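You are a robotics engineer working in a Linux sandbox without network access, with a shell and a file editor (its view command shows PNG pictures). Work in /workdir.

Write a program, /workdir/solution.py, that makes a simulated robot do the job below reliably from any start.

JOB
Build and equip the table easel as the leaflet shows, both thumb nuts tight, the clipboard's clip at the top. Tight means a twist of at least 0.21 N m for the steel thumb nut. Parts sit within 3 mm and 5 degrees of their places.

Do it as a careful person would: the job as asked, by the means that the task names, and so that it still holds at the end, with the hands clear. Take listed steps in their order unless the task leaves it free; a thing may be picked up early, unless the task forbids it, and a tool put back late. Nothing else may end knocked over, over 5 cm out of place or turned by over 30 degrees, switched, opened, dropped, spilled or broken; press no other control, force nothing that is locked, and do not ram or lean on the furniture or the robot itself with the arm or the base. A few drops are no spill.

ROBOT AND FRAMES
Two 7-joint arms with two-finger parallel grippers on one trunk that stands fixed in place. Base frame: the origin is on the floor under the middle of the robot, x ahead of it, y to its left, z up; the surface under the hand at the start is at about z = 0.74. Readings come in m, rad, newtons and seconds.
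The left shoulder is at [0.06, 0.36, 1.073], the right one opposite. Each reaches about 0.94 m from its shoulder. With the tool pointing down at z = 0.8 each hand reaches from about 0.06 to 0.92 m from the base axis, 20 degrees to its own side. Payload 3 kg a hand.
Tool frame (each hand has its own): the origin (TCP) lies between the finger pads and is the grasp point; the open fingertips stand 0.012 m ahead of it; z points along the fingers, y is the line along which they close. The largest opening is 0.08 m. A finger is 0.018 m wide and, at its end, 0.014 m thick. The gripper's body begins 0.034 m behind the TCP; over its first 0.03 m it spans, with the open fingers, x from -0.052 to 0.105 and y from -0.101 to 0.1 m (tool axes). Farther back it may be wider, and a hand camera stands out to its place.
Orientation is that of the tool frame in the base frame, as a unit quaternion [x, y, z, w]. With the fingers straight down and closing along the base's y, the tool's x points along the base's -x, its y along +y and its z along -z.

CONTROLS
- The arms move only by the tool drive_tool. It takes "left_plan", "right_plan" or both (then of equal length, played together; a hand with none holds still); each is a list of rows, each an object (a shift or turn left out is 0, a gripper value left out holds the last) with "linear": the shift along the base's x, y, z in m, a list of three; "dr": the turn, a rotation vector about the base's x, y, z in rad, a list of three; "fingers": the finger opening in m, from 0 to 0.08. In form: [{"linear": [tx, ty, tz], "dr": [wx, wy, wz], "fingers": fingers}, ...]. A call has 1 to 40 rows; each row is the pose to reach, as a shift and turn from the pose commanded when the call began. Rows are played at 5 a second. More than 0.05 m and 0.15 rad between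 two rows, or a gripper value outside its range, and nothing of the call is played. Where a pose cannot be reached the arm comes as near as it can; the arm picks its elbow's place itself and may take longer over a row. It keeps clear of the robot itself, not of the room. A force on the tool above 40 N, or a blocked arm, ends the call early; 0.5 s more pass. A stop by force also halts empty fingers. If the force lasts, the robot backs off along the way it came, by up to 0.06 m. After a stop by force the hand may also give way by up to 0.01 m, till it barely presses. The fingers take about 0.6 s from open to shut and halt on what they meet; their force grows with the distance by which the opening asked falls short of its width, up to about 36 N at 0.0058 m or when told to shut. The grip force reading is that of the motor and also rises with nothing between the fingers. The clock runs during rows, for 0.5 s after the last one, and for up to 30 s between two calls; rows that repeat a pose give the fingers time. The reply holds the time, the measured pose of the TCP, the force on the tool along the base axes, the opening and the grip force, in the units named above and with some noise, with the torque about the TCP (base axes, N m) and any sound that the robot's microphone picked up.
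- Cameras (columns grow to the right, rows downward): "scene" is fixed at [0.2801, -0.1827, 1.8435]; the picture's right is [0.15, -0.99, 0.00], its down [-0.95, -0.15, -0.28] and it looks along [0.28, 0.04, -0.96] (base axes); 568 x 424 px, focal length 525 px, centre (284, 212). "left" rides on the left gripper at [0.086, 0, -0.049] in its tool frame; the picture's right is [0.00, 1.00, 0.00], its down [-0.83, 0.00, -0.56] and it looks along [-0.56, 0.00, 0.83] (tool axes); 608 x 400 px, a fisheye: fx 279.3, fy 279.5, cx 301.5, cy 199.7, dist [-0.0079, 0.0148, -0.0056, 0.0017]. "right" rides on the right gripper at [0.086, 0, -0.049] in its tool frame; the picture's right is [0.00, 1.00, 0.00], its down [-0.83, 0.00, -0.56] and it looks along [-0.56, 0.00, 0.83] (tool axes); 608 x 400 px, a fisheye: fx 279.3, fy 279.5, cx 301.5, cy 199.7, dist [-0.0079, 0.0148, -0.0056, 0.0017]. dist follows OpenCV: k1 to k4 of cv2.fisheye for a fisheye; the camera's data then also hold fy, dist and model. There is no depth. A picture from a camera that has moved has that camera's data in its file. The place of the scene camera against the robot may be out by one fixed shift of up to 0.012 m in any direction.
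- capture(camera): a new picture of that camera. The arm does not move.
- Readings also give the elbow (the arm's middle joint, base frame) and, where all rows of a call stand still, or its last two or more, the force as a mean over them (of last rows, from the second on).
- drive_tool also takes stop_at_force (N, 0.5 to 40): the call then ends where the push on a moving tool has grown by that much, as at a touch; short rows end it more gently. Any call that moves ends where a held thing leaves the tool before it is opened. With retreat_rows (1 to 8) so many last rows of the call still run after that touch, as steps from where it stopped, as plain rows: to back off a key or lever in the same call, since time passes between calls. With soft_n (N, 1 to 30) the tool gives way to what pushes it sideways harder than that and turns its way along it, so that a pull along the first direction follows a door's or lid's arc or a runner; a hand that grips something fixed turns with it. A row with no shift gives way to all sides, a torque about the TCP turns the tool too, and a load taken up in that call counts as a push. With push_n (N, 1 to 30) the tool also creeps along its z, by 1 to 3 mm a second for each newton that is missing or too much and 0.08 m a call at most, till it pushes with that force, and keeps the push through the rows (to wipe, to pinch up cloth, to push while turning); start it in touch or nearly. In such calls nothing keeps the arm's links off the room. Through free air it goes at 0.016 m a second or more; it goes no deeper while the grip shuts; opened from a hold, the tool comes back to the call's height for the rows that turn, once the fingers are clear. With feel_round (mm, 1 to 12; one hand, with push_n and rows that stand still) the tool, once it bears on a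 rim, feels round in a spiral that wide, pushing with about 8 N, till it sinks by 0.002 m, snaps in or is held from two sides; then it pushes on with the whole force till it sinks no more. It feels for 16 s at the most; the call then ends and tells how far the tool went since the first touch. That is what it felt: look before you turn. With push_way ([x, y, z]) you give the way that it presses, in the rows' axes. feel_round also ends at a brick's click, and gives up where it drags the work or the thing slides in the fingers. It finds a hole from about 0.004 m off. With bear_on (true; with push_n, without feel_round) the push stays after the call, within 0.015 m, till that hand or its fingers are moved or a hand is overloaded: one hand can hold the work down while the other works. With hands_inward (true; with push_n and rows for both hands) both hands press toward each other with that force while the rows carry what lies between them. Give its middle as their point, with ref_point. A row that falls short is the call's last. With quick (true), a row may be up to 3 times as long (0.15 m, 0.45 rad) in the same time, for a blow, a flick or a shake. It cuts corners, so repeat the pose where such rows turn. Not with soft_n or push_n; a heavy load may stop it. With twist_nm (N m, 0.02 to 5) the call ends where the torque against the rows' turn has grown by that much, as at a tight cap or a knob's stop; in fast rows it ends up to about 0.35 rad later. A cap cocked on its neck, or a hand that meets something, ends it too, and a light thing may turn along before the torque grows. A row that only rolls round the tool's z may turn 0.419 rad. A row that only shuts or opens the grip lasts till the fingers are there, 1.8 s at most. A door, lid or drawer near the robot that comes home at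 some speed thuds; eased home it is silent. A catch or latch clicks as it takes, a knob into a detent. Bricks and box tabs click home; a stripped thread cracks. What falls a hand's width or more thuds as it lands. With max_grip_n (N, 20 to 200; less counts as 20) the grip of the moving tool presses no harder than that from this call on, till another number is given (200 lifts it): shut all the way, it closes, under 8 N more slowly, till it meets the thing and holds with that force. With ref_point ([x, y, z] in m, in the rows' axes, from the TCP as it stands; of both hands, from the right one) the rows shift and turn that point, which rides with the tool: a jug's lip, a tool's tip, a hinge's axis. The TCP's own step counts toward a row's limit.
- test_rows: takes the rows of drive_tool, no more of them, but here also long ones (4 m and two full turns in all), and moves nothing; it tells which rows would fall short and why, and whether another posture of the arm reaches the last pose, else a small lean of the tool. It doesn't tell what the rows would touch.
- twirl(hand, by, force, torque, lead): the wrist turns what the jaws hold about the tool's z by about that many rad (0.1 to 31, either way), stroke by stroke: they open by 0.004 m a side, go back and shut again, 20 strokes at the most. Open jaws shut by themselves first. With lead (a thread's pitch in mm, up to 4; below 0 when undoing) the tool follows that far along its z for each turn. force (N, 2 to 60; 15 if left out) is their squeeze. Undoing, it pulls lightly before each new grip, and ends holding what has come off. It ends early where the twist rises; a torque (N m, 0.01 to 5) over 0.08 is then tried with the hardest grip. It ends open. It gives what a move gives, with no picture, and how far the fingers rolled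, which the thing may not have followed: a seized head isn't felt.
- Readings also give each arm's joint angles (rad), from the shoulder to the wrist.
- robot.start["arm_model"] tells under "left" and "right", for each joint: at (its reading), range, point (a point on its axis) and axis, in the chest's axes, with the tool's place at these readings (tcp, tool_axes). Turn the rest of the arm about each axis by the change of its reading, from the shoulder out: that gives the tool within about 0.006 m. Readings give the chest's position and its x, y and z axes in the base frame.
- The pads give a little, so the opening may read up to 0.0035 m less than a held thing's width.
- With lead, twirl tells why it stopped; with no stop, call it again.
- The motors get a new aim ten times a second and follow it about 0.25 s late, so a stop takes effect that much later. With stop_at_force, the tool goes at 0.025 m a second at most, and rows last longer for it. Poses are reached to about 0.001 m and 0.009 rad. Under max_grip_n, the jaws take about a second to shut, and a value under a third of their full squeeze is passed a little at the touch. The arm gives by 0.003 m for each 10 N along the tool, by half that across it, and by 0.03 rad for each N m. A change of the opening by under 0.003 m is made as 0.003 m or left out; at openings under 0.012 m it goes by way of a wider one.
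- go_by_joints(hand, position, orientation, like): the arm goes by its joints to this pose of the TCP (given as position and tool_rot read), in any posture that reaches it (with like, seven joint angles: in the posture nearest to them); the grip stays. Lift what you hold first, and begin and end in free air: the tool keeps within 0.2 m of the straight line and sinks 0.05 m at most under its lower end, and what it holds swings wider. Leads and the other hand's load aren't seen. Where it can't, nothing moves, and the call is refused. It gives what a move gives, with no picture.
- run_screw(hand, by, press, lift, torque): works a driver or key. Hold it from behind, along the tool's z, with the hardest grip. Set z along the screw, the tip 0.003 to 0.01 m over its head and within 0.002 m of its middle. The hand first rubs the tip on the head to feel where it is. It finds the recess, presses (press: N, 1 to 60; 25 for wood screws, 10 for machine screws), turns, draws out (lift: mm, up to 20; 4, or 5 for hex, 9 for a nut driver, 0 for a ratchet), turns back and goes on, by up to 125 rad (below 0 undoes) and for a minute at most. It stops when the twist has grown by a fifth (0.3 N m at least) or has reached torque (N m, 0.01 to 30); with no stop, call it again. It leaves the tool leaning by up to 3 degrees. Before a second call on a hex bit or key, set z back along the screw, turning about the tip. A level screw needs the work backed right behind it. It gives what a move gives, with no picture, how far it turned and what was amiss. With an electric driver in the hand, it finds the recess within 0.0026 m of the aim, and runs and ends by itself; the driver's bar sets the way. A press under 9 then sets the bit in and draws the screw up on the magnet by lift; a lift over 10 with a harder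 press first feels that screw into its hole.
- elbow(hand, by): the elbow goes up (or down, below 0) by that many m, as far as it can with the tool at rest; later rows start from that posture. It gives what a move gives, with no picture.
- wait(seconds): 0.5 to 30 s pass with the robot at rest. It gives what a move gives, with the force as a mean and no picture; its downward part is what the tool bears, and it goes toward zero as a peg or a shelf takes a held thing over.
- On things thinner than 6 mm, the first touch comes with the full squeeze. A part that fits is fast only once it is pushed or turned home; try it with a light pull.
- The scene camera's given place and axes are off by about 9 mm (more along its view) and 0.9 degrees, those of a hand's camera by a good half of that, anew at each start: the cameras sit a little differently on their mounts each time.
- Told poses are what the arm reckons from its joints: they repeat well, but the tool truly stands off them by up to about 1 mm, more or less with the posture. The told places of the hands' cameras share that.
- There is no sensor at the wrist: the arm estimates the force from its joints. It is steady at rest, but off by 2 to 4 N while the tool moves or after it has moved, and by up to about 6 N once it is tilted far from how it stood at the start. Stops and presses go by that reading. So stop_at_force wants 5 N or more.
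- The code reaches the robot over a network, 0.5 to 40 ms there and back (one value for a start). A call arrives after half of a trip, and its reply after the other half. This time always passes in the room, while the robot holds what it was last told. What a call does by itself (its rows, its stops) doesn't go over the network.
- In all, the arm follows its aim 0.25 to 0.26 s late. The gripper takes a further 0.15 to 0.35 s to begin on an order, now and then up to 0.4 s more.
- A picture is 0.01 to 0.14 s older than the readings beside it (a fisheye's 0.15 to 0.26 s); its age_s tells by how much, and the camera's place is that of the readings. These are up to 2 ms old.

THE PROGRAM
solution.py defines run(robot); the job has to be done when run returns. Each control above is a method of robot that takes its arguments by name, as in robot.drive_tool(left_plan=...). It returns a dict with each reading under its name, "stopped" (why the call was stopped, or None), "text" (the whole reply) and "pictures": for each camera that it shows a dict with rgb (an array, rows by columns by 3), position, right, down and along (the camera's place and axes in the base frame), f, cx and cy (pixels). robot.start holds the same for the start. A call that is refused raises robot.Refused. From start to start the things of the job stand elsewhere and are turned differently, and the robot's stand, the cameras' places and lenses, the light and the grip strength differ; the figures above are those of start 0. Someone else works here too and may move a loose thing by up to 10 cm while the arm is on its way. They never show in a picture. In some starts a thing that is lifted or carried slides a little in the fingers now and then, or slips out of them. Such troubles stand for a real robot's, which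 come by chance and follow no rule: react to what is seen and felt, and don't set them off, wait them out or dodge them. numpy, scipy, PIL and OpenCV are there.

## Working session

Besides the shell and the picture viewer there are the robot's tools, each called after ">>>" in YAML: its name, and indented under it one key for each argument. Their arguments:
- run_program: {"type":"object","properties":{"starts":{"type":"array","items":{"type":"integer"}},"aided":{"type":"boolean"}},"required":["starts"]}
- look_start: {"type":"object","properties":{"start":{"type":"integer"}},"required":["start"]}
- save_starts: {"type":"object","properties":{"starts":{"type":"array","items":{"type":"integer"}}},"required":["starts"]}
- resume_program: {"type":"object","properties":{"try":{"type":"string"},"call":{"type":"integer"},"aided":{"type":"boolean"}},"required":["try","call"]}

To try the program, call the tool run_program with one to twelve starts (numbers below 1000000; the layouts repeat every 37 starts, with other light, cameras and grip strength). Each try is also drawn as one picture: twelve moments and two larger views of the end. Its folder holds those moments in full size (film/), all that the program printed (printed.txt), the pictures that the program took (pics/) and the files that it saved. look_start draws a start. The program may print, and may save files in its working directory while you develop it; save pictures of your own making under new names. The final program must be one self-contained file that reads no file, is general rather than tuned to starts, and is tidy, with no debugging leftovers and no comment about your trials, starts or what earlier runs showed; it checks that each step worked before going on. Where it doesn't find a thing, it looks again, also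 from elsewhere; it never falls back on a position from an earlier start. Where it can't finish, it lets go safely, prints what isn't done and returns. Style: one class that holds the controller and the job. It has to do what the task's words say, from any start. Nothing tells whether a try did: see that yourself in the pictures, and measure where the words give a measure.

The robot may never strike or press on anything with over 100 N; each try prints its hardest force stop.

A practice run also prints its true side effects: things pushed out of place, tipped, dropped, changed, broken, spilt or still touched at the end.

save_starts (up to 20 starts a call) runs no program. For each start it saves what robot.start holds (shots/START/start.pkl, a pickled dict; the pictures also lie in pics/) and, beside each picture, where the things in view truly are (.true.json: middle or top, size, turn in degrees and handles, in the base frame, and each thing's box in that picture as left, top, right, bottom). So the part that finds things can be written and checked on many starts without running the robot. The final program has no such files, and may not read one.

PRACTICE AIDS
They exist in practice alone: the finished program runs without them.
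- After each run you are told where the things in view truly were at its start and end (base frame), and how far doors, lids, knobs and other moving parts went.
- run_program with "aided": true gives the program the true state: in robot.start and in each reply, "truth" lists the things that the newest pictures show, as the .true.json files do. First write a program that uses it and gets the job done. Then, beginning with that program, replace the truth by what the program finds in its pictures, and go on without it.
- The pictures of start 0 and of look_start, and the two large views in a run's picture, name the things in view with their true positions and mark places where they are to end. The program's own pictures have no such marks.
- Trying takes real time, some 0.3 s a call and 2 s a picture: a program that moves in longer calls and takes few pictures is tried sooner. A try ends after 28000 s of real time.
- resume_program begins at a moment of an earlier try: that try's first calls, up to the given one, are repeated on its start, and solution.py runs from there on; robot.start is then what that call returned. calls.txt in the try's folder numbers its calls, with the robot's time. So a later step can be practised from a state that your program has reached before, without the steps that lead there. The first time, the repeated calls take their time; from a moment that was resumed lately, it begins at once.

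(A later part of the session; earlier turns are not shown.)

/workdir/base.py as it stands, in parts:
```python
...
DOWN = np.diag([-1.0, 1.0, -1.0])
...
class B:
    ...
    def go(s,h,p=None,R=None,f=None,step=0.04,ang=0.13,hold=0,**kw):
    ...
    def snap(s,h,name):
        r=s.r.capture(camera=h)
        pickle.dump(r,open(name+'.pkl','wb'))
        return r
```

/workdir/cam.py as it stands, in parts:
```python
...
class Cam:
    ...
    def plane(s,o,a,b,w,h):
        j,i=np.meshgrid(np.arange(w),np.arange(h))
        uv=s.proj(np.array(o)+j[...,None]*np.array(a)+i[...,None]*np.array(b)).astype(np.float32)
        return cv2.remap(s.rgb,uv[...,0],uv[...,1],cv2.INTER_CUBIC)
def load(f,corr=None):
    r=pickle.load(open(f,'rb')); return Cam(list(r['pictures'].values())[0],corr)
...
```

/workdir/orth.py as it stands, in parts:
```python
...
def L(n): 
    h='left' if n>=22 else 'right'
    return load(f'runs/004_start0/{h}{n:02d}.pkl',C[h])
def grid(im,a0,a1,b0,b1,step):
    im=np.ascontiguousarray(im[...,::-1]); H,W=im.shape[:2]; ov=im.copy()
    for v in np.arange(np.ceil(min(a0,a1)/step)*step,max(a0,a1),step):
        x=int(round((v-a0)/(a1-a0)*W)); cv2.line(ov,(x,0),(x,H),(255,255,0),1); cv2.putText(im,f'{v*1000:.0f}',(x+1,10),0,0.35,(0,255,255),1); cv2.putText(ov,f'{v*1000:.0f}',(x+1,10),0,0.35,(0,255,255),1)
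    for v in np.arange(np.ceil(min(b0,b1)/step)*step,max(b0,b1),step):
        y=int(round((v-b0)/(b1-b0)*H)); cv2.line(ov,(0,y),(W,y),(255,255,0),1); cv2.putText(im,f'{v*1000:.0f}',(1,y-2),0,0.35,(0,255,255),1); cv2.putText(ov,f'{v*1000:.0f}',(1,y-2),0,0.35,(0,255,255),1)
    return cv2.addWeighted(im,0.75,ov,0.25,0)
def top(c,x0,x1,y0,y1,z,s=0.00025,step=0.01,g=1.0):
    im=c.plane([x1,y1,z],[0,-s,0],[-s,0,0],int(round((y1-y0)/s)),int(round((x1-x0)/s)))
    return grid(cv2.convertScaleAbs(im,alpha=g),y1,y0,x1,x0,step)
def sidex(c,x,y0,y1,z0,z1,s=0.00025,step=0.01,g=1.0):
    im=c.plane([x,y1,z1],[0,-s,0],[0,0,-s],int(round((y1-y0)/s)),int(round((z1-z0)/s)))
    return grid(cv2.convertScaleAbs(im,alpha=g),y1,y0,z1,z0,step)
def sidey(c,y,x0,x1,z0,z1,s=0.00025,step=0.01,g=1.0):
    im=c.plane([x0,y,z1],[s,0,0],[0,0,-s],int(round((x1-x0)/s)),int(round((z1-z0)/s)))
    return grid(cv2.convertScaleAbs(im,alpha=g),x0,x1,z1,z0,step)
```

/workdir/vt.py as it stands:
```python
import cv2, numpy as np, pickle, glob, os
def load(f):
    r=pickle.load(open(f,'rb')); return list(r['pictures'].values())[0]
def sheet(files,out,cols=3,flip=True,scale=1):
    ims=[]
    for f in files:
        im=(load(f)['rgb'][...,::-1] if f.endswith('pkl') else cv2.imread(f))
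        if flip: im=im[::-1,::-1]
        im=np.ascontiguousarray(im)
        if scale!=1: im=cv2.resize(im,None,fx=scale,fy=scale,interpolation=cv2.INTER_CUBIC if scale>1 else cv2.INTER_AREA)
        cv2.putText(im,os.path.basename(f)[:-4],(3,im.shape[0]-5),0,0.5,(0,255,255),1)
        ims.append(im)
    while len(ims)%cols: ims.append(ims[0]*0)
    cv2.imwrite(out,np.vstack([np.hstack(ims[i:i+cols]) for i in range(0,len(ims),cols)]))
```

>>> run_program:
  starts: [1]
  aided: true

```text
start 1: the program ran to its end; ended at 23 s after 29 calls; force stops 0; side effects: none; picture: runs/005_start1/film.png
truly, at the start (base frame, m): black clamp bar middle [0.695, 0.2, 0.765], turned -90.0 degrees; lipped easel ledge middle [0.88, 0.2, 0.773], turned -90.0 degrees; easel cheek middle [0.69, -0.435, 0.802], turned 180.0 degrees; easel slat middle [0.755, 0.2, 0.764], turned -90.0 degrees; red stop peg middle [0.637, -0.247, 0.763], turned -17.0 degrees; nylon washer middle [0.619, -0.023, 0.751], turned -160.0 degrees; blue water cup middle [0.552, 0.284, 0.769], turned 15.0 degrees; easel cheek middle [0.62, -0.435, 0.802], turned 180.0 degrees; easel slat middle [0.816, 0.2, 0.764], turned -90.0 degrees; red stop peg middle [0.729, -0.34, 0.763], turned -101.0 degrees; nylon washer middle [0.728, 0.181, 0.751], turned 136.0 degrees; yellow water cup middle [0.629, 0.211, 0.772], turned -5.0 degrees; green low-tack tape middle [0.615, 0.11, 0.758], turned -90.0 degrees; sketch clipboard middle [0.82, -0.435, 0.771], turned -90.0 degrees; steel thumb nut middle [0.605, -0.085, 0.757], turned -90.0 degrees; steel thumb nut middle [0.555, -0.221, 0.75], turned -60.0 degrees
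truly, at the end (base frame, m): black clamp bar middle [0.695, 0.2, 0.765], turned -90.0 degrees; lipped easel ledge middle [0.88, 0.2, 0.773], turned -90.0 degrees; easel cheek middle [0.69, -0.435, 0.802], turned 180.0 degrees; easel slat middle [0.755, 0.2, 0.764], turned -90.0 degrees; red stop peg middle [0.637, -0.247, 0.763], turned -17.0 degrees; nylon washer middle [0.619, -0.023, 0.751], turned -160.0 degrees; blue water cup middle [0.552, 0.284, 0.769], turned 15.0 degrees; easel cheek middle [0.62, -0.435, 0.802], turned 180.0 degrees; easel slat middle [0.816, 0.2, 0.764], turned -90.0 degrees; red stop peg middle [0.729, -0.34, 0.763], turned -101.0 degrees; nylon washer middle [0.728, 0.181, 0.751], turned 136.0 degrees; yellow water cup middle [0.629, 0.211, 0.772], turned -5.0 degrees; green low-tack tape middle [0.615, 0.11, 0.758], turned -90.0 degrees; sketch clipboard middle [0.82, -0.435, 0.771], turned -90.0 degrees; steel thumb nut middle [0.605, -0.085, 0.757], turned -90.0 degrees; steel thumb nut middle [0.555, -0.221, 0.75], turned -60.0 degrees
<class 'list'>
[ 0.775 -0.075  0.765]
-0.035 0 right hand would fall short: row 1 (row 1: the arm is stretched; short by 0.063 m and 0.0 rad; no clear posture reaches the last pose from here)
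-0.035 15 right hand would fall short: row 1 (row 1: the arm is stretched; short by 0.007 m and 0.0 rad; no clear posture reaches the last pose from here)
-0.035 30 every row is in reach
-0.035 45 every row is in reach
0.035 0 right hand would fall short: row 1 (row 1: the arm is stretched; short by 0.091 m and 0.0 rad; no clear posture reaches the last pose from here)
0.035 15 right hand would fall short: row 1 (row 1: the arm is stretched; short by 0.037 m and 0.017 rad; no clear posture reaches the last pose from here)
0.035 30 every row is in reach
0.035 45 every row is in reach
dict_keys(['stopped', 'text', 'every row is in reach', 'truth', 'pictures'])
```

```bash
cd /workdir; cat > hv.py <<'E'
from orth import *
o=[]
for k in (0,1,2,5):
    c=load(f'runs/005_start1/hand{k}.pkl'); st=pickle.load(open(f'runs/005_start1/state{k}.pk','rb'))
    p=np.array(st['right_position']); s=0.0004
    im=c.plane(p+[-0.15,0,0.19],[s,0,0],[0,0,-s],750,550)
    o.append(grid(cv2.convertScaleAbs(im,alpha=1.3),-0.15,0.15,0.19,-0.03,0.02))
cv2.imwrite('v/m1.png',np.vstack([np.hstack(o[:2]),np.hstack(o[2:])]))
E
python3 hv.py
```

```text
(no output)
```

View /workdir/v/m1.png

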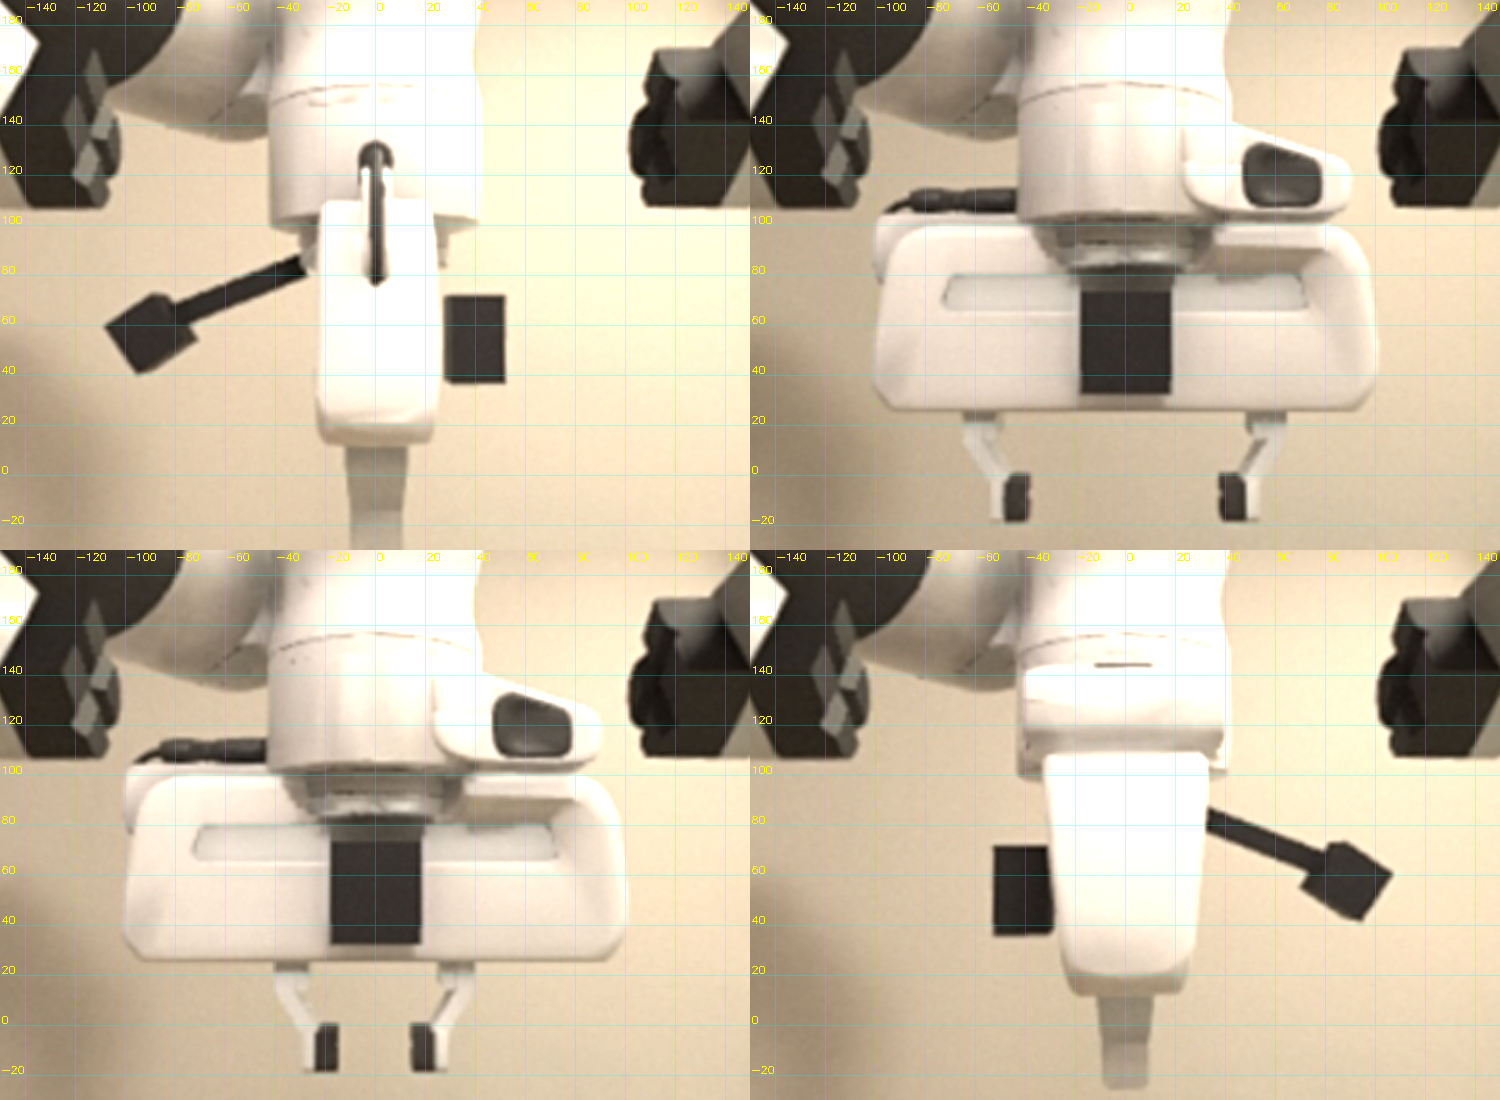

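```bash
cd /workdir; cat base.py > solution.py; cat >> solution.py <<'E'
def run(robot):
    b=B(robot)
    le=[t for t in robot.start['truth'] if 'ledge' in t['name']]
    K=np.array(le[0]['centre'])-[0.105,0.275,0.008]; print(K)
    def show(tag,h='right'):
        r=b.last; print(tag,np.round(np.array(r[h+'_position'])-K,4),r[h+'_wrist_force'],r[h+'_gripper_width'],r[h+'_finger_force'],r['stopped'])
    b.go('left',[0.45,0.55,1.05])
    b.go('right',K+[-0.077,-0.164,0.08],DOWN,f=0.0,hold=3); show('above')
    b.snap('right','a0')
    b.go('right',K+[-0.077,-0.164,0.02],hold=3); show('above')
    b.go('right',K+[-0.077,-0.164,-0.01],step=0.002,stop_at_force=6); show('floor')
    print(b.last['text'])
    b.go('right',b.p['right']+[0,0,0.003],hold=3); show('up')
    b.go('right',b.p['right']+[-0.04,0,0],step=0.002,stop_at_force=15); show('pull')
    b.go('right',K+[-0.077,-0.164,b.p['right'][2]-K[2]],hold=3); show('back')
    b.go('right',K+[-0.077,-0.164,0.08],hold=3); show('above')
    b.snap('right','a1')
    for nm,p in (('plate',[-0.077,0,0.02]),('mat',[-0.14,0.0,0.005])):
        b.go('right',K+[p[0],p[1],0.05],hold=1)
        b.go('right',K+p,hold=3); show('above')
        b.go('right',K+p+[0,0,-0.02],step=0.001,stop_at_force=6); show(nm)
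        b.last=robot.wait(seconds=0.5); show(nm)
        b.go('right',K+[p[0],p[1],0.05],hold=1)
E
```

```text
(no output)
```

>>> run_program:
  starts: [1]
  aided: true

```text
start 1: the program ran to its end; ended at 34 s after 20 calls; force stops 0; side effects: none; picture: runs/006_start1/film.png
truly, at the start (base frame, m): black clamp bar middle [0.695, 0.2, 0.765], turned -90.0 degrees; lipped easel ledge middle [0.88, 0.2, 0.773], turned -90.0 degrees; easel cheek middle [0.69, -0.435, 0.802], turned 180.0 degrees; easel slat middle [0.755, 0.2, 0.764], turned -90.0 degrees; red stop peg middle [0.637, -0.247, 0.763], turned -17.0 degrees; nylon washer middle [0.619, -0.023, 0.751], turned -160.0 degrees; blue water cup middle [0.552, 0.284, 0.769], turned 15.0 degrees; easel cheek middle [0.62, -0.435, 0.802], turned 180.0 degrees; easel slat middle [0.816, 0.2, 0.764], turned -90.0 degrees; red stop peg middle [0.729, -0.34, 0.763], turned -101.0 degrees; nylon washer middle [0.728, 0.181, 0.751], turned 136.0 degrees; yellow water cup middle [0.629, 0.211, 0.772], turned -5.0 degrees; green low-tack tape middle [0.615, 0.11, 0.758], turned -90.0 degrees; sketch clipboard middle [0.82, -0.435, 0.771], turned -90.0 degrees; steel thumb nut middle [0.605, -0.085, 0.757], turned -90.0 degrees; steel thumb nut middle [0.555, -0.221, 0.75], turned -60.0 degrees
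truly, at the end (base frame, m): black clamp bar middle [0.695, 0.2, 0.765], turned -90.0 degrees; lipped easel ledge middle [0.88, 0.2, 0.773], turned -90.0 degrees; easel cheek middle [0.69, -0.435, 0.802], turned 180.0 degrees; easel slat middle [0.755, 0.2, 0.764], turned -90.0 degrees; red stop peg middle [0.628, -0.246, 0.76], turned -25.0 degrees; nylon washer middle [0.619, -0.023, 0.751], turned -160.0 degrees; blue water cup middle [0.552, 0.284, 0.769], turned 15.0 degrees; easel cheek middle [0.62, -0.435, 0.802], turned 180.0 degrees; easel slat middle [0.816, 0.2, 0.764], turned -90.0 degrees; red stop peg middle [0.729, -0.34, 0.763], turned -101.0 degrees; nylon washer middle [0.728, 0.181, 0.751], turned 136.0 degrees; yellow water cup middle [0.629, 0.211, 0.772], turned -5.0 degrees; green low-tack tape middle [0.615, 0.11, 0.758], turned -90.0 degrees; sketch clipboard middle [0.82, -0.435, 0.771], turned -90.0 degrees; steel thumb nut middle [0.605, -0.085, 0.757], turned -90.0 degrees; steel thumb nut middle [0.555, -0.221, 0.75], turned -60.0 degrees
s line, as far along as the tool got
floor [-0.0761 -0.1638  0.0005] [-1.0, -0.1, 2.4] 0.0 31.1 stopped in row 13 (right hand): the force on the tool changed by as much as was asked; the commanded pose now lies on the row's line, as far along as the tool got
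time_s: 9.4
left_position: [0.4499, 0.5501, 1.0501]
left_tool_rot: [0.0, 1.0, 0.0, 0.0]
left_wrist_force: [0.4, -1.0, 0.0]
left_moment: [-0.01, 0.03, -0.08]
left_gripper_width: 0.0799
left_finger_force: 0.1
left_joint angles: [-0.155, -0.332, -0.286, 2.47, -0.11, 0.995, -0.367]
left_elbow: [0.029, 0.379, 1.3981]
right_position: [0.6989, -0.2388, 0.7655]
right_tool_rot: [0.0, 1.0, -0.001, -0.002]
right_wrist_force: [-1.0, -0.1, 2.4]
right_moment: [0.03, -0.07, 0.08]
right_gripper_width: 0.0
right_finger_force: 31.1
right_joint angles: [0.143, 0.766, 0.045, 1.778, -0.058, 0.602, 0.225]
right_elbow: [0.335, -0.317, 1.2441]
right joints allow a turn about the tool's z of: [2.443, -4.363]
chest position: [-0.0001, 0.0001, 1.073]
chest axes: [[1.0, 0.0, 0.0], [0.0, 1.0, 0.0], [0.0, 0.0, 1.0]]
stopped in row 13 (right hand): the force on the tool changed by as much as was asked; the commanded pose now lies on the row's line, as far along as the tool got
up [-0.0765 -0.1639  0.0028] [-1.0, -0.1, 0.2] 0.0 31.3 None
pull [-0.1162 -0.1639  0.0041] [3.1, -0.2, 1.5] 0.0 31.0 None
back [-0.0788 -0.1648  0.0022] [-2.9, -1.8, -0.5] 0.0 30.6 None
above [-0.0779 -0.164   0.0797] [0.1, -2.0, -0.2] 0.0 31.4 None
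above [-0.0783 -0.0002  0.02  ] [-0.5, 0.6, 2.0] 0.0 30.6 None
STOP stopped in row 12 (right hand): the force on the tool changed by as much as was asked; the commanded pose now lies on the row's line, as far along as the tool got
plate [-0.0778 -0.0002  0.0125] [-0.8, -0.6, 0.3] 0.0 30.9 stopped in row 12 (right hand): the force on the tool changed by as much as was asked; the commanded pose now lies on the row's line, as far along as the tool got
plate [-0.0777 -0.0002  0.0125] [-0.7, -0.6, 0.4] 0.0 30.7 None
above [-0.1403 -0.0003  0.0048] [-1.2, -1.0, 1.1] 0.0 30.6 None
STOP stopped in row 13 (right hand): the force on the tool changed by as much as was asked; the commanded pose now lies on the row's line, as far along as the tool got
mat [-0.1403 -0.0003 -0.0033] [0.4, -0.7, 2.1] 0.0 31.6 stopped in row 13 (right hand): the force on the tool changed by as much as was asked; the commanded pose now lies on the row's line, as far along as the tool got
mat [-0.1402 -0.0002 -0.0033] [0.4, -0.8, 2.1] 0.0 31.7 None
```

```bash
cd /workdir; python3 -c "
from vt import *
sheet(['runs/006_start1/a0.pkl','runs/006_start1/a1.pkl'],'v/m1.png',cols=2)
"
```

```text
(no output)
```

View /workdir/v/m1.png

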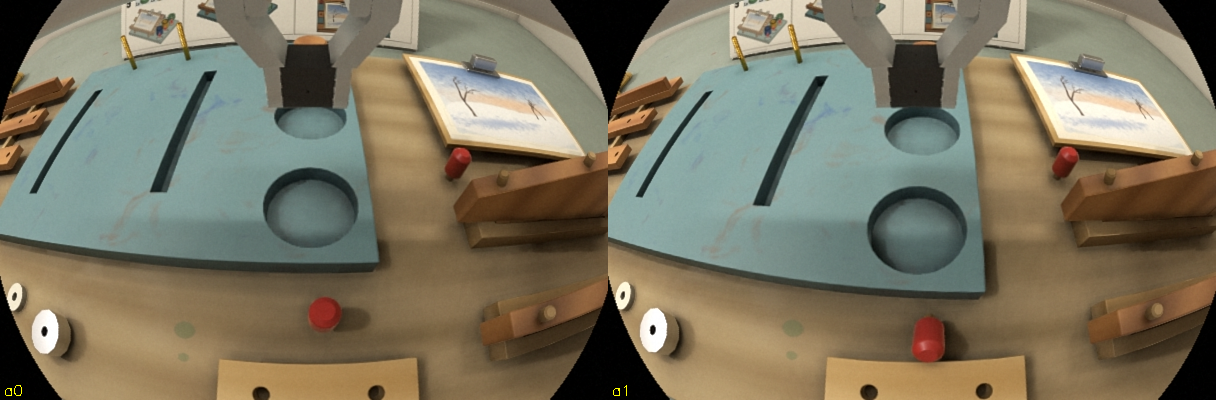

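```bash
cd /workdir; python3 -c "
from orth import *
a=top(L(25),0.58,0.76,0.02,0.15,0.769,s=0.0002,g=1.2); b=top(L(22),0.50,0.68,0.02,0.17,0.771,s=0.0002,g=1.2)
c=sidey(L(26),0.27,0.64,0.78,0.73,0.81,s=0.0002,g=1.3); d=sidex(L(11),0.455,-0.24,-0.10,0.73,0.81,s=0.0002,g=1.3)
cv2.imwrite('v/m1.png',np.vstack([np.hstack([a,b]),np.hstack([c,d])]))
"
```

```text
(no output)
```

View /workdir/v/m1.png

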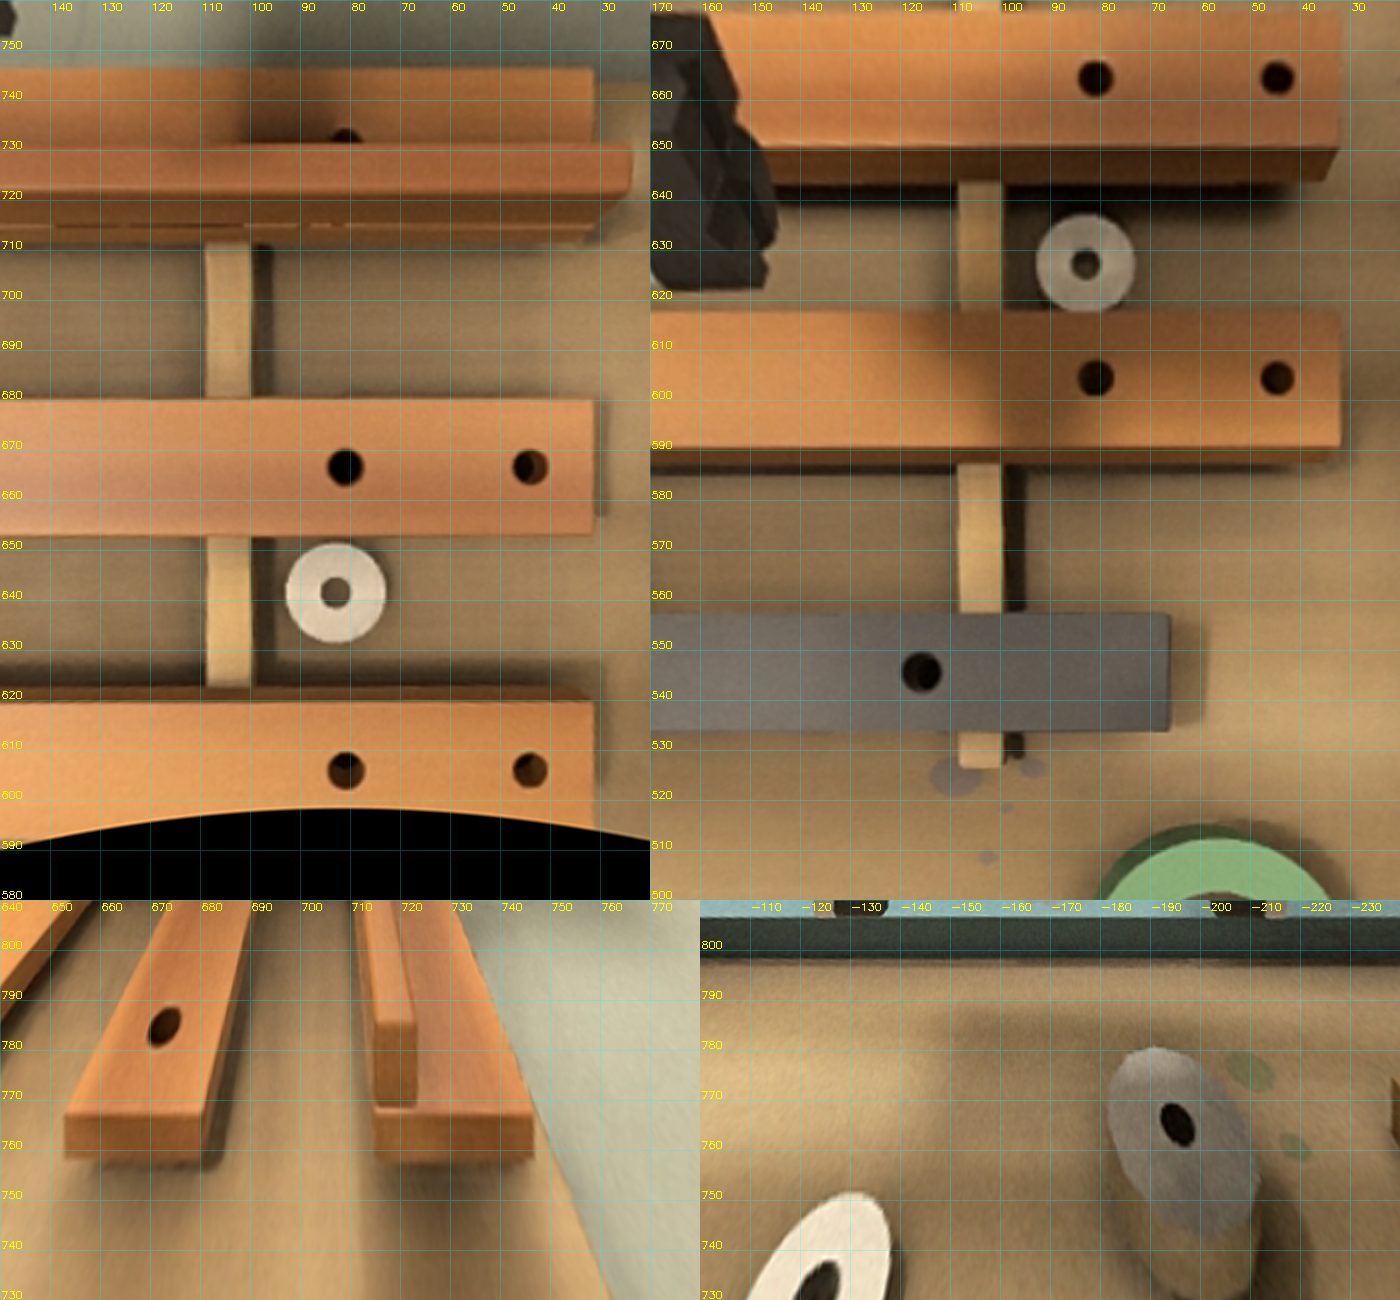

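```bash
mkdir -p /workdir/src; cd /workdir; cat > src/a_geom.py <<'E'
"""Builds and equips the table easel of the leaflet.

Parts are located by fitting their edge models to the hand cameras' pictures.  Before each
joint the held part and its seat are measured in the same picture, then the part is lowered
under a force limit and the result is checked.  Lengths are in metres, poses are 4 x 4 matrices.
"""
from types import SimpleNamespace as Record

import cv2
import numpy as np
from numpy.linalg import inv, norm
from scipy.spatial import ConvexHull
from scipy.spatial.transform import Rotation

MM = 0.001
DEG = np.pi / 180
UP = np.array([0.0, 0.0, 1.0])


# ---------------------------------------------------------------- poses

def pose(position=(0, 0, 0), rotation=None):
    T = np.eye(4)
    T[:3, 3] = position
    if rotation is not None:
        T[:3, :3] = rotation
    return T


def shift(x=0.0, y=0.0, z=0.0):
    return pose((x, y, z))


def turn(x=0.0, y=0.0, z=0.0):
    """The pose that turns by a rotation vector."""
    return pose(rotation=Rotation.from_rotvec((x, y, z)).as_matrix())


def twist(six):
    return shift(*six[:3]) @ turn(*six[3:])


def untwist(T):
    return np.r_[T[:3, 3], Rotation.from_matrix(T[:3, :3]).as_rotvec()]


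def apply(T, points):
    return np.asarray(points) @ T[:3, :3].T + T[:3, 3]


def about(point, T):
    """The motion T, carried out about a point."""
    return pose(point) @ T @ pose(-np.asarray(point))


def unit(v):
    return v / (norm(v, axis=-1, keepdims=True) + 1e-12)


def yaw_of(T):
    return np.arctan2(T[1, 0], T[0, 0])


def angle_between(a, b):
    return np.arctan2(norm(np.cross(a, b)), np.dot(a, b))


def align(a, b):
    """The shortest turn that takes the direction a to b."""
    return turn(*unit(np.cross(a, b)) * angle_between(a, b))


def levelled(T):
    return pose(T[:3, 3]) @ turn(z=yaw_of(T))


def wrap(angle):
    return (angle + np.pi) % (2 * np.pi) - np.pi


# ---------------------------------------------------------------- shapes

def hull(corners):
    """A convex solid: its corners, and its faces as rows (outward normal, offset)."""
    corners = np.asarray(corners, float)
    faces = np.unique(ConvexHull(corners).equations.round(7), axis=0)
    middle = (corners.min(0) + corners.max(0)) / 2
    return Record(corners=corners, faces=faces, middle=middle, radius=norm(corners - middle, axis=1).max())


def box(xs, ys, zs):
    """A box from its limits in millimetres."""
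    return hull([(x * MM, y * MM, z * MM) for x in xs for y in ys for z in zs])


def ring_points(radius, z, count, centre=(0, 0)):
    a = (np.arange(count) + 0.5) * 2 * np.pi / count
    return np.c_[centre[0] + radius * np.cos(a), centre[1] + radius * np.sin(a), np.full(count, z)] * MM


def cylinder(radius, zs, centre=(0, 0)):
    return hull(np.vstack([ring_points(radius, z, 16, centre) for z in zs]))


def moved(T, solids):
    out = []
    for s in solids:
        normals = s.faces[:, :3] @ T[:3, :3].T
        faces = np.c_[normals, s.faces[:, 3] - normals @ T[:3, 3]]
        out.append(Record(corners=apply(T, s.corners), faces=faces, middle=apply(T, s.middle), radius=s.radius))
    return out


def line(a, b, pitch=4.0, dark=(0, 0, 0)):
    """Samples of a straight edge given in millimetres: rows (point, tangent, way to its darker side)."""
    a, b = np.array(a, float), np.array(b, float)
    count = max(2, int(round(norm(b - a) / pitch)))
    margin = min(0.25, 1.5 / norm(b - a))
    points = a + np.linspace(margin, 1 - margin, count)[:, None] * (b - a)
    return np.c_[points * MM, np.tile(unit(b - a), (count, 1)), np.tile(dark, (count, 1))]


def outline(corners, pitch=4.0, hole=False):
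    """Samples of a closed polygon; a hole is darker inside."""
    corners = np.array(corners, float)
    rows = []
    for a, b in zip(corners, np.roll(corners, -1, 0)):
        rows.append(line(a, b, pitch, unit(corners.mean(0) - (a + b) / 2) * hole))
    return np.vstack(rows)


def rectangle(xs, ys, z, pitch=4.0, hole=False):
    return outline([(xs[0], ys[0], z), (xs[1], ys[0], z), (xs[1], ys[1], z), (xs[0], ys[1], z)], pitch, hole)


def box_edges(xs, ys, zs, pitch=4.0):
    uprights = [line((x, y, zs[0]), (x, y, zs[1]), pitch) for x in xs for y in ys]
    return np.vstack([rectangle(xs, ys, z, pitch) for z in zs] + uprights)


def circle(radius, z, count, centre=(0, 0), dark=0):
    """Samples of a level circle; dark is 1 where it is darker inside, -1 where outside."""
    outward = ring_points(1 / MM, 0, count)
    return np.c_[ring_points(radius, z, count, centre), np.cross(UP, outward), -dark * outward]


def moved_edges(T, edges):
    return np.c_[apply(T, edges[:, :3]), edges[:, 3:6] @ T[:3, :3].T, edges[:, 6:] @ T[:3, :3].T]


def shape(solids, edges, rods=()):
    """A model: convex solids, edge samples and rods (frame, radius, z from, z to), seen by their flanks."""
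    return Record(solids=list(solids), edges=np.vstack(edges), rods=list(rods))


def joined(*placed):
    """One model from pairs of pose and model."""
    return shape([s for T, m in placed for s in moved(T, m.solids)],
                 [moved_edges(T, m.edges) for T, m in placed],
                 [(T @ rod[0], *rod[1:]) for T, m in placed for rod in m.rods])


def flanks(rod, eye):
    """The two outlines of a rod as seen from a point."""
    frame, radius, z0, z1 = rod
    x, y, _ = apply(inv(frame), eye) / MM
    spread = np.arccos(min(1.0, radius / (np.hypot(x, y) + 1e-9)))
    rows = []
    for a in np.arctan2(y, x) + np.array([-spread, spread]):
        foot = radius * np.cos(a), radius * np.sin(a)
        rows.append(line((*foot, z0), (*foot, z1), 2.0))
    return moved_edges(frame, np.vstack(rows))


def hidden(eye, points, solids, grow):
    """Which points the solids, grown by a margin, hide from the eye."""
    out = np.zeros(len(points), bool)
    rays = points - eye
    for s in solids:
        along = np.clip(rays @ (s.middle - eye) / np.sum(rays * rays, 1), 0, 1)
        near = np.flatnonzero(~out & (norm(eye + along[:, None] * rays - s.middle, axis=1) < s.radius + 3 * MM))
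        if len(near):
            rate = rays[near] @ s.faces[:, :3].T
            rate[np.abs(rate) < 1e-12] = 1e-12
            t = (grow - s.faces[:, 3] - s.faces[:, :3] @ eye) / rate
            enter = np.where(rate < 0, t, 0).max(1)
            leave = np.where(rate > 0, t, 1).min(1)
            out[near] = np.maximum(enter, 0) < np.minimum(leave, 1)
    return out


def clearance(points, solids, limit=0.03):
    """The least distance from the points to the solids (below zero inside one), up to a limit."""
    least = limit
    for s in solids:
        near = points[np.sum((points - s.middle) ** 2, 1) < (s.radius + max(least, 0)) ** 2]
        if len(near):
            least = min(least, (near @ s.faces[:, :3].T + s.faces[:, 3]).max(1).min())
    return least


E
cat > src/c_vision.py <<'E'
# ---------------------------------------------------------------- pictures

def make_view(picture):
    """A picture with its camera; T is the camera's pose as told."""
    u, _, v = np.linalg.svd(np.array([picture["right"], picture["down"], picture["along"]], float).T)
    image = cv2.GaussianBlur(np.asarray(picture["rgb"], np.float32), (0, 0), 0.6)
    return Record(image=image, T=pose(picture["position"], u @ v), dist=picture.get("dist"),
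                  f=np.array([picture["f"], picture.get("fy", picture["f"])]),
                  c=np.array([picture["cx"], picture["cy"]]), blinds=[])


def project(view, points):
    d = (np.asarray(points) - view.T[:3, 3]) @ view.T[:3, :3]
    if view.dist is None:
        return d[..., :2] / np.maximum(d[..., 2:], 1e-6) * view.f + view.c
    r = np.hypot(d[..., 0], d[..., 1]) + 1e-12
    theta = np.arctan2(r, d[..., 2])
    bent = theta * np.polyval([*view.dist[::-1], 1], np.minimum(theta, 1.5) ** 2)
    return d[..., :2] * (bent / r)[..., None] * view.f + view.c


def rays(view, pixels):
    m = (np.asarray(pixels, float) - view.c) / view.f
    if view.dist is None:
        d = np.concatenate([m, np.ones_like(m[..., :1])], -1)
    else:
        bent = theta = norm(m, axis=-1) + 1e-12
        for _ in range(5):
            theta = bent / np.polyval([*view.dist[::-1], 1], theta ** 2)
        d = np.concatenate([m * (np.sin(theta) / bent)[..., None], np.cos(theta)[..., None]], -1)
    return unit(d @ view.T[:3, :3].T)


def at_height(view, pixels, z):
    d = rays(view, pixels)
    return view.T[:3, 3] + d * ((z - view.T[2, 3]) / np.minimum(d[..., 2], -1e-6))[..., None]


def in_frame(view, pixels, margin=4):
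    height, width = view.image.shape[:2]
    ok = np.all((pixels >= margin) & (pixels <= np.array([width, height]) - 1 - margin), -1)
    if view.dist is not None:
        ok &= norm(pixels - view.c, axis=-1) < FISHEYE_RADIUS - margin
    return ok


def sample(image, pixels):
    """The image's values at sub-pixel places."""
    flat = np.asarray(pixels, np.float32).reshape(-1, 2)
    padded = np.zeros((-(-len(flat) // 512) * 512 or 512, 2), np.float32)
    padded[:len(flat)] = flat
    values = cv2.remap(image, padded.reshape(-1, 512, 2), None, cv2.INTER_LINEAR)
    return values.reshape(-1, *image.shape[2:])[:len(flat)].reshape(*np.shape(pixels)[:-1], *image.shape[2:])


def visible_edges(view, model, T, others=(), margin=4):
    """The model's edge samples that the view shows, in the view's frame of reference."""
    eye = view.T[:3, 3]
    local_eye = apply(inv(T), eye)
    edges = np.vstack([model.edges] + [flanks(rod, local_eye) for rod in model.rods])
    edges = edges[in_frame(view, project(view, apply(T, edges[:, :3])), margin)]
    edges = moved_edges(T, edges[~hidden(local_eye, edges[:, :3], model.solids, -0.15 * MM)])
    edges = edges[~hidden(eye, edges[:, :3], view.blinds, 1.0 * MM)]
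    return edges[~hidden(eye, edges[:, :3], others, 0.8 * MM)]


def edge_normals(view, edges):
    """Pixels of edge samples, the unit normals there and the sign of the expected step in brightness."""
    pixels = project(view, edges[:, :3])
    along = unit(project(view, edges[:, :3] + 1e-5 * edges[:, 3:6]) - pixels)
    normals = along[:, ::-1] * (1, -1)
    darker = np.sum((project(view, edges[:, :3] + 1e-5 * edges[:, 6:]) - pixels) * normals, 1)
    return pixels, normals, -np.sign(darker.round(9))


def contrast(before, after, sign):
    """How strong a step between two colours is; nil where it goes against the expected sign."""
    step = after - before
    grey = step.mean(-1)
    strength = np.sqrt(grey ** 2 + 2 * np.sum((step - grey[..., None]) ** 2, -1))
    return strength * (grey * sign >= 0) / (0.5 * (after + before).mean(-1) + 40)


def measure_edges(view, edges, reach):
    """Finds each edge sample within some pixels along its normal.

    Gives the points, how a shift of each moves it along that normal, the offsets found and weights.
    """
    pixels, normals, sign = edge_normals(view, edges)
    steps = np.arange(-np.ceil(reach) - 1.5, np.ceil(reach) + 1.6, 0.5)
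    spots = pixels[:, None] + steps[:, None] * normals[:, None]
    sideways = (normals[:, ::-1] * (1, -1))[:, None]
    profile = sum(sample(view.image, spots + k * sideways) for k in (-1, 0, 1)) / 3
    strength = contrast(profile[:, :-4], profile[:, 4:], sign[:, None])
    a, b, c = strength[:, :-2], strength[:, 1:-1], strength[:, 2:]
    where = steps[3:-3]
    best = np.argmax(np.sqrt(b) * ((b >= a) & (b > c)) * np.exp(-0.5 * (where / reach) ** 2), 1)
    a, b, c = (v[np.arange(len(best)), best] for v in (a, b, c))
    offsets = where[best] + np.clip(0.25 * (c - a) / np.maximum(2 * b - a - c, 1e-9), -0.5, 0.5)
    weights = np.clip((b - 0.025) / 0.1, 0, 1) * (b >= a) * (b > c)
    points = edges[:, :3]
    slopes = np.stack([np.sum((project(view, points + 1e-6 * axis) - pixels) * normals, 1) for axis in np.eye(3)], 1)
    return points, slopes / 1e-6, offsets, weights


def jacobian(points, slopes, T):
    """How the edge offsets change with a twist in the frame T."""
    return np.c_[slopes @ T[:3, :3], np.cross(points - T[:3, 3], slopes) @ T[:3, :3]]


def solve(J, offsets, weights, error, spread, scale):
    """A robust least-squares step, with a prior that the sum of error and step be within the spread."""
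    step = np.zeros(len(spread))
    for k in range(6):
        w = weights / (1 + ((offsets - J @ step) / (scale * max(1, 3 - k))) ** 2) / PIXEL_NOISE ** 2
        H = (J * spread).T @ (J * spread * w[:, None]) + np.eye(len(spread))
        step = spread * np.linalg.solve(H, (J * spread).T @ (w * offsets) - error / spread)
    return step, np.sqrt(np.diag(inv(H))) * spread


def fit(views, model, T, spread, others=(), reaches=(5, 3, 2, 1.5), prior=None):
    """Refines a pose on the model's edges.  The spread is the prior's, in mm and degrees about the model's axes."""
    prior = T if prior is None else prior
    spread = np.maximum(np.array(spread, float), 1e-4) * ([MM] * 3 + [DEG] * 3)
    result = Record(T=T, support=0.0, count=0, doubt=spread)
    for reach in reaches:
        shown = [(view, visible_edges(view, model, T, others)) for view in views]
        found = [measure_edges(view, edges, reach) for view, edges in shown if len(edges)]
        if not found:
            return result
        points, slopes, offsets, weights = (np.concatenate(column) for column in zip(*found))
        J = jacobian(points, slopes, T)
        step, doubt = solve(J, offsets, weights, untwist(inv(prior) @ T), spread, max(0.4, reach / 4))
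        T = T @ twist(step)
        agree = (np.abs(offsets - J @ step) < 0.8) * np.minimum(1, 3 * weights)
        result = Record(T=T, support=agree.mean(), count=agree.sum(), doubt=doubt)
    return result


E
cat > dev.py <<'E'
import pickle, glob, os
for _f in ['a_geom','b_parts','c_vision']:
    if os.path.exists(f'/workdir/src/{_f}.py'): exec(compile(open(f'/workdir/src/{_f}.py').read(),_f,'exec'))
def draw(view,items,scale=2,flip=True,crop=None,gain=1.2):
    im=cv2.resize(np.clip(view.image[...,::-1]*gain,0,255).astype(np.uint8),None,fx=scale,fy=scale,interpolation=cv2.INTER_CUBIC)
    for edges,col in items:
        for u in project(view,edges[:,:3]):
            cv2.circle(im,tuple(int(round(((x+0.5)*scale-0.5)*16)) for x in u),12,col,-1,cv2.LINE_AA,4)
    if crop is not None:
        u=project(view,crop[0]); r=crop[1]; im=cv2.getRectSubPix(im,(int(2*r*scale),int(2*r*scale)),(float(u[0]*scale),float(u[1]*scale)))
    return np.ascontiguousarray(im[::-1,::-1]) if flip else im
def tile(ims,cols,out='/workdir/v/m1.png'):
    ims=list(ims); H=max(i.shape[0] for i in ims); W=max(i.shape[1] for i in ims)
    ims=[cv2.copyMakeBorder(i,0,H-i.shape[0],0,W-i.shape[1],0) for i in ims]
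    while len(ims)%cols: ims.append(ims[0]*0)
    cv2.imwrite(out,np.vstack([np.hstack(ims[i:i+cols]) for i in range(0,len(ims),cols)]))
E
cat > src/b_parts.py <<'E'
FISHEYE_RADIUS = 305
PIXEL_NOISE = 0.5
def finger_solids(opening):
    tip = [(x, y, z) for x in (-9, 9) for y in (0, 14) for z in (-6.5, 12.3)]
    shank = [(x, y, -5) for x in (-9, 9) for y in (6, 14)] + [(x, y, z) for x in (-10.5, 10.5) for y in (12, 26.5) for z in (-24, -35)]
    return [hull((np.array(c) * MM + (0, opening / 2, 0)) * (1, side, 1)) for c in (tip, shank) for side in (1, -1)]
E
cat > metro.py <<'E'
from dev import *
# told camera pose in the tool frame
def mount_from(pic,p,q): return inv(pose(p,Rotation.from_quat(q).as_matrix()))@make_view(pic).T
ms=[]
for i in range(37):
    d=pickle.load(open(f'shots/{i}/start.pkl','rb'))
    for h in ('left','right'): ms.append(mount_from(d['pictures'][h],d[h+'_position'],d[h+'_tool_rot']))
M=np.mean(ms,0); 
u,_,v=np.linalg.svd(M[:3,:3]); M[:3,:3]=u@v
MOUNT=M
if __name__=='__main__': print(M.round(5), np.std(ms,0).round(5), np.degrees(np.arctan2(-M[0,2],M[2,2])))
def getview(f,corr,opening=0.08):
    v=make_view(list(pickle.load(open(f,'rb'))['pictures'].values())[0]); v.told=v.T.copy(); v.tool=v.T@inv(MOUNT); v.T=v.T@twist(corr)
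    v.blinds=moved(v.tool,finger_solids(opening)+[box((-20,20),(-100,100),(-100,-34))]); return v
E
python3 metro.py
```

```text
[[ 5.0000e-05 -8.2699e-01 -5.6222e-01  8.5970e-02]
 [ 1.0000e+00  7.0000e-05 -2.0000e-05  5.0000e-05]
 [ 6.0000e-05 -5.6222e-01  8.2699e-01 -4.8010e-02]
 [ 0.0000e+00  0.0000e+00  0.0000e+00  1.0000e+00]] [[0.00108 0.00052 0.00076 0.00045]
 [0.      0.00091 0.00111 0.00034]
 [0.00094 0.00076 0.00052 0.00035]
 [0.      0.      0.      0.     ]] 34.209209194341454
```

```bash
cd /workdir; cat > t.py <<'E'
from metro import *
np.set_printoptions(suppress=True,precision=3,linewidth=200)
for k in range(6):
    st=pickle.load(open(f'runs/005_start1/state{k}.pk','rb'))
    for h,f in (('right',f'own{k+1}'),('left',f'hand{k}')):
        pic=pickle.load(open(f'runs/005_start1/{f}.pkl','rb'))['pictures'][h]
        m=mount_from(pic,st[h+'_position'],st[h+'_tool_rot']); print(h,m[:3,3]*1000,untwist(inv(MOUNT)@m)[3:]/DEG,st[h+'_position'],st[h+'_tool_rot'])
for i in range(8): print(ms[2*i][:3,3]*1000,ms[2*i+1][:3,3]*1000)
E
python3 t.py
```

```text
right [ 85.7  -0.2 -48.2] [-0.002 -0.056 -0.035] [0.4999, -0.1002, 1.1001] [0.0, 1.0, 0.0, 0.0]
left [ 85.945   0.442 -47.63 ] [0.014 0.094 0.068] [0.5, 0.1056, 1.1999] [0.641, 0.64, -0.3, 0.298]
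right [ 86.068   0.005 -48.179] [ 0.093 -0.074 -0.012] [0.5001, -0.1002, 1.1] [0.707, -0.707, -0.001, 0.002]
left [ 85.868   0.342 -47.694] [0.032 0.103 0.059] [0.5, 0.1057, 1.1998] [0.641, 0.64, -0.3, 0.298]
right [ 86.068  -0.132 -48.079] [0.093 0.056 0.08 ] [0.5001, -0.1002, 1.1001] [0.707, -0.707, 0.0, 0.001]
left [ 85.868   0.342 -47.694] [0.032 0.103 0.059] [0.5, 0.1057, 1.1998] [0.641, 0.64, -0.3, 0.298]
right [ 86.068   0.005 -48.179] [ 0.093 -0.078 -0.011] [0.5001, -0.1002, 1.1] [0.707, -0.707, -0.001, 0.002]
left [ 85.868   0.342 -47.694] [0.032 0.105 0.056] [0.5, 0.1057, 1.1998] [0.641, 0.64, -0.3, 0.298]
right [ 86.2     0.193 -48.067] [ 0.034 -0.035  0.04 ] [0.5003, -0.1, 1.1001] [0.923, -0.384, 0.0, 0.002]
left [ 85.804   0.342 -47.617] [0.032 0.103 0.061] [0.5, 0.1057, 1.1998] [0.641, 0.64, -0.3, 0.298]
right [ 86.196   0.296 -48.027] [-0.01   0.039  0.078] [0.5005, -0.1001, 1.1001] [1.0, 0.0, 0.001, 0.001]
left [ 85.868   0.342 -47.694] [0.032 0.103 0.059] [0.5, 0.1057, 1.1998] [0.641, 0.64, -0.3, 0.298]
[ 85.404   0.    -48.171] [ 85.504   0.042 -48.171]
[ 85.1  -0.2 -47.5] [ 85.8  -0.1 -48. ]
[ 85.5  -0.6 -48.2] [ 85.9  -0.5 -47.8]
[ 86.1    -0.752 -48.126] [ 86.196  -0.328 -47.628]
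[ 86.4   0.2 -48.1] [ 86.2   0.  -47.7]
[ 86.5   0.5 -48.4] [ 86.3   0.2 -47.6]
[ 85.696   0.471 -48.229] [ 85.6   0.5 -48.1]
[ 86.4  -0.1 -48.2] [ 86.295   0.1   -47.628]
```

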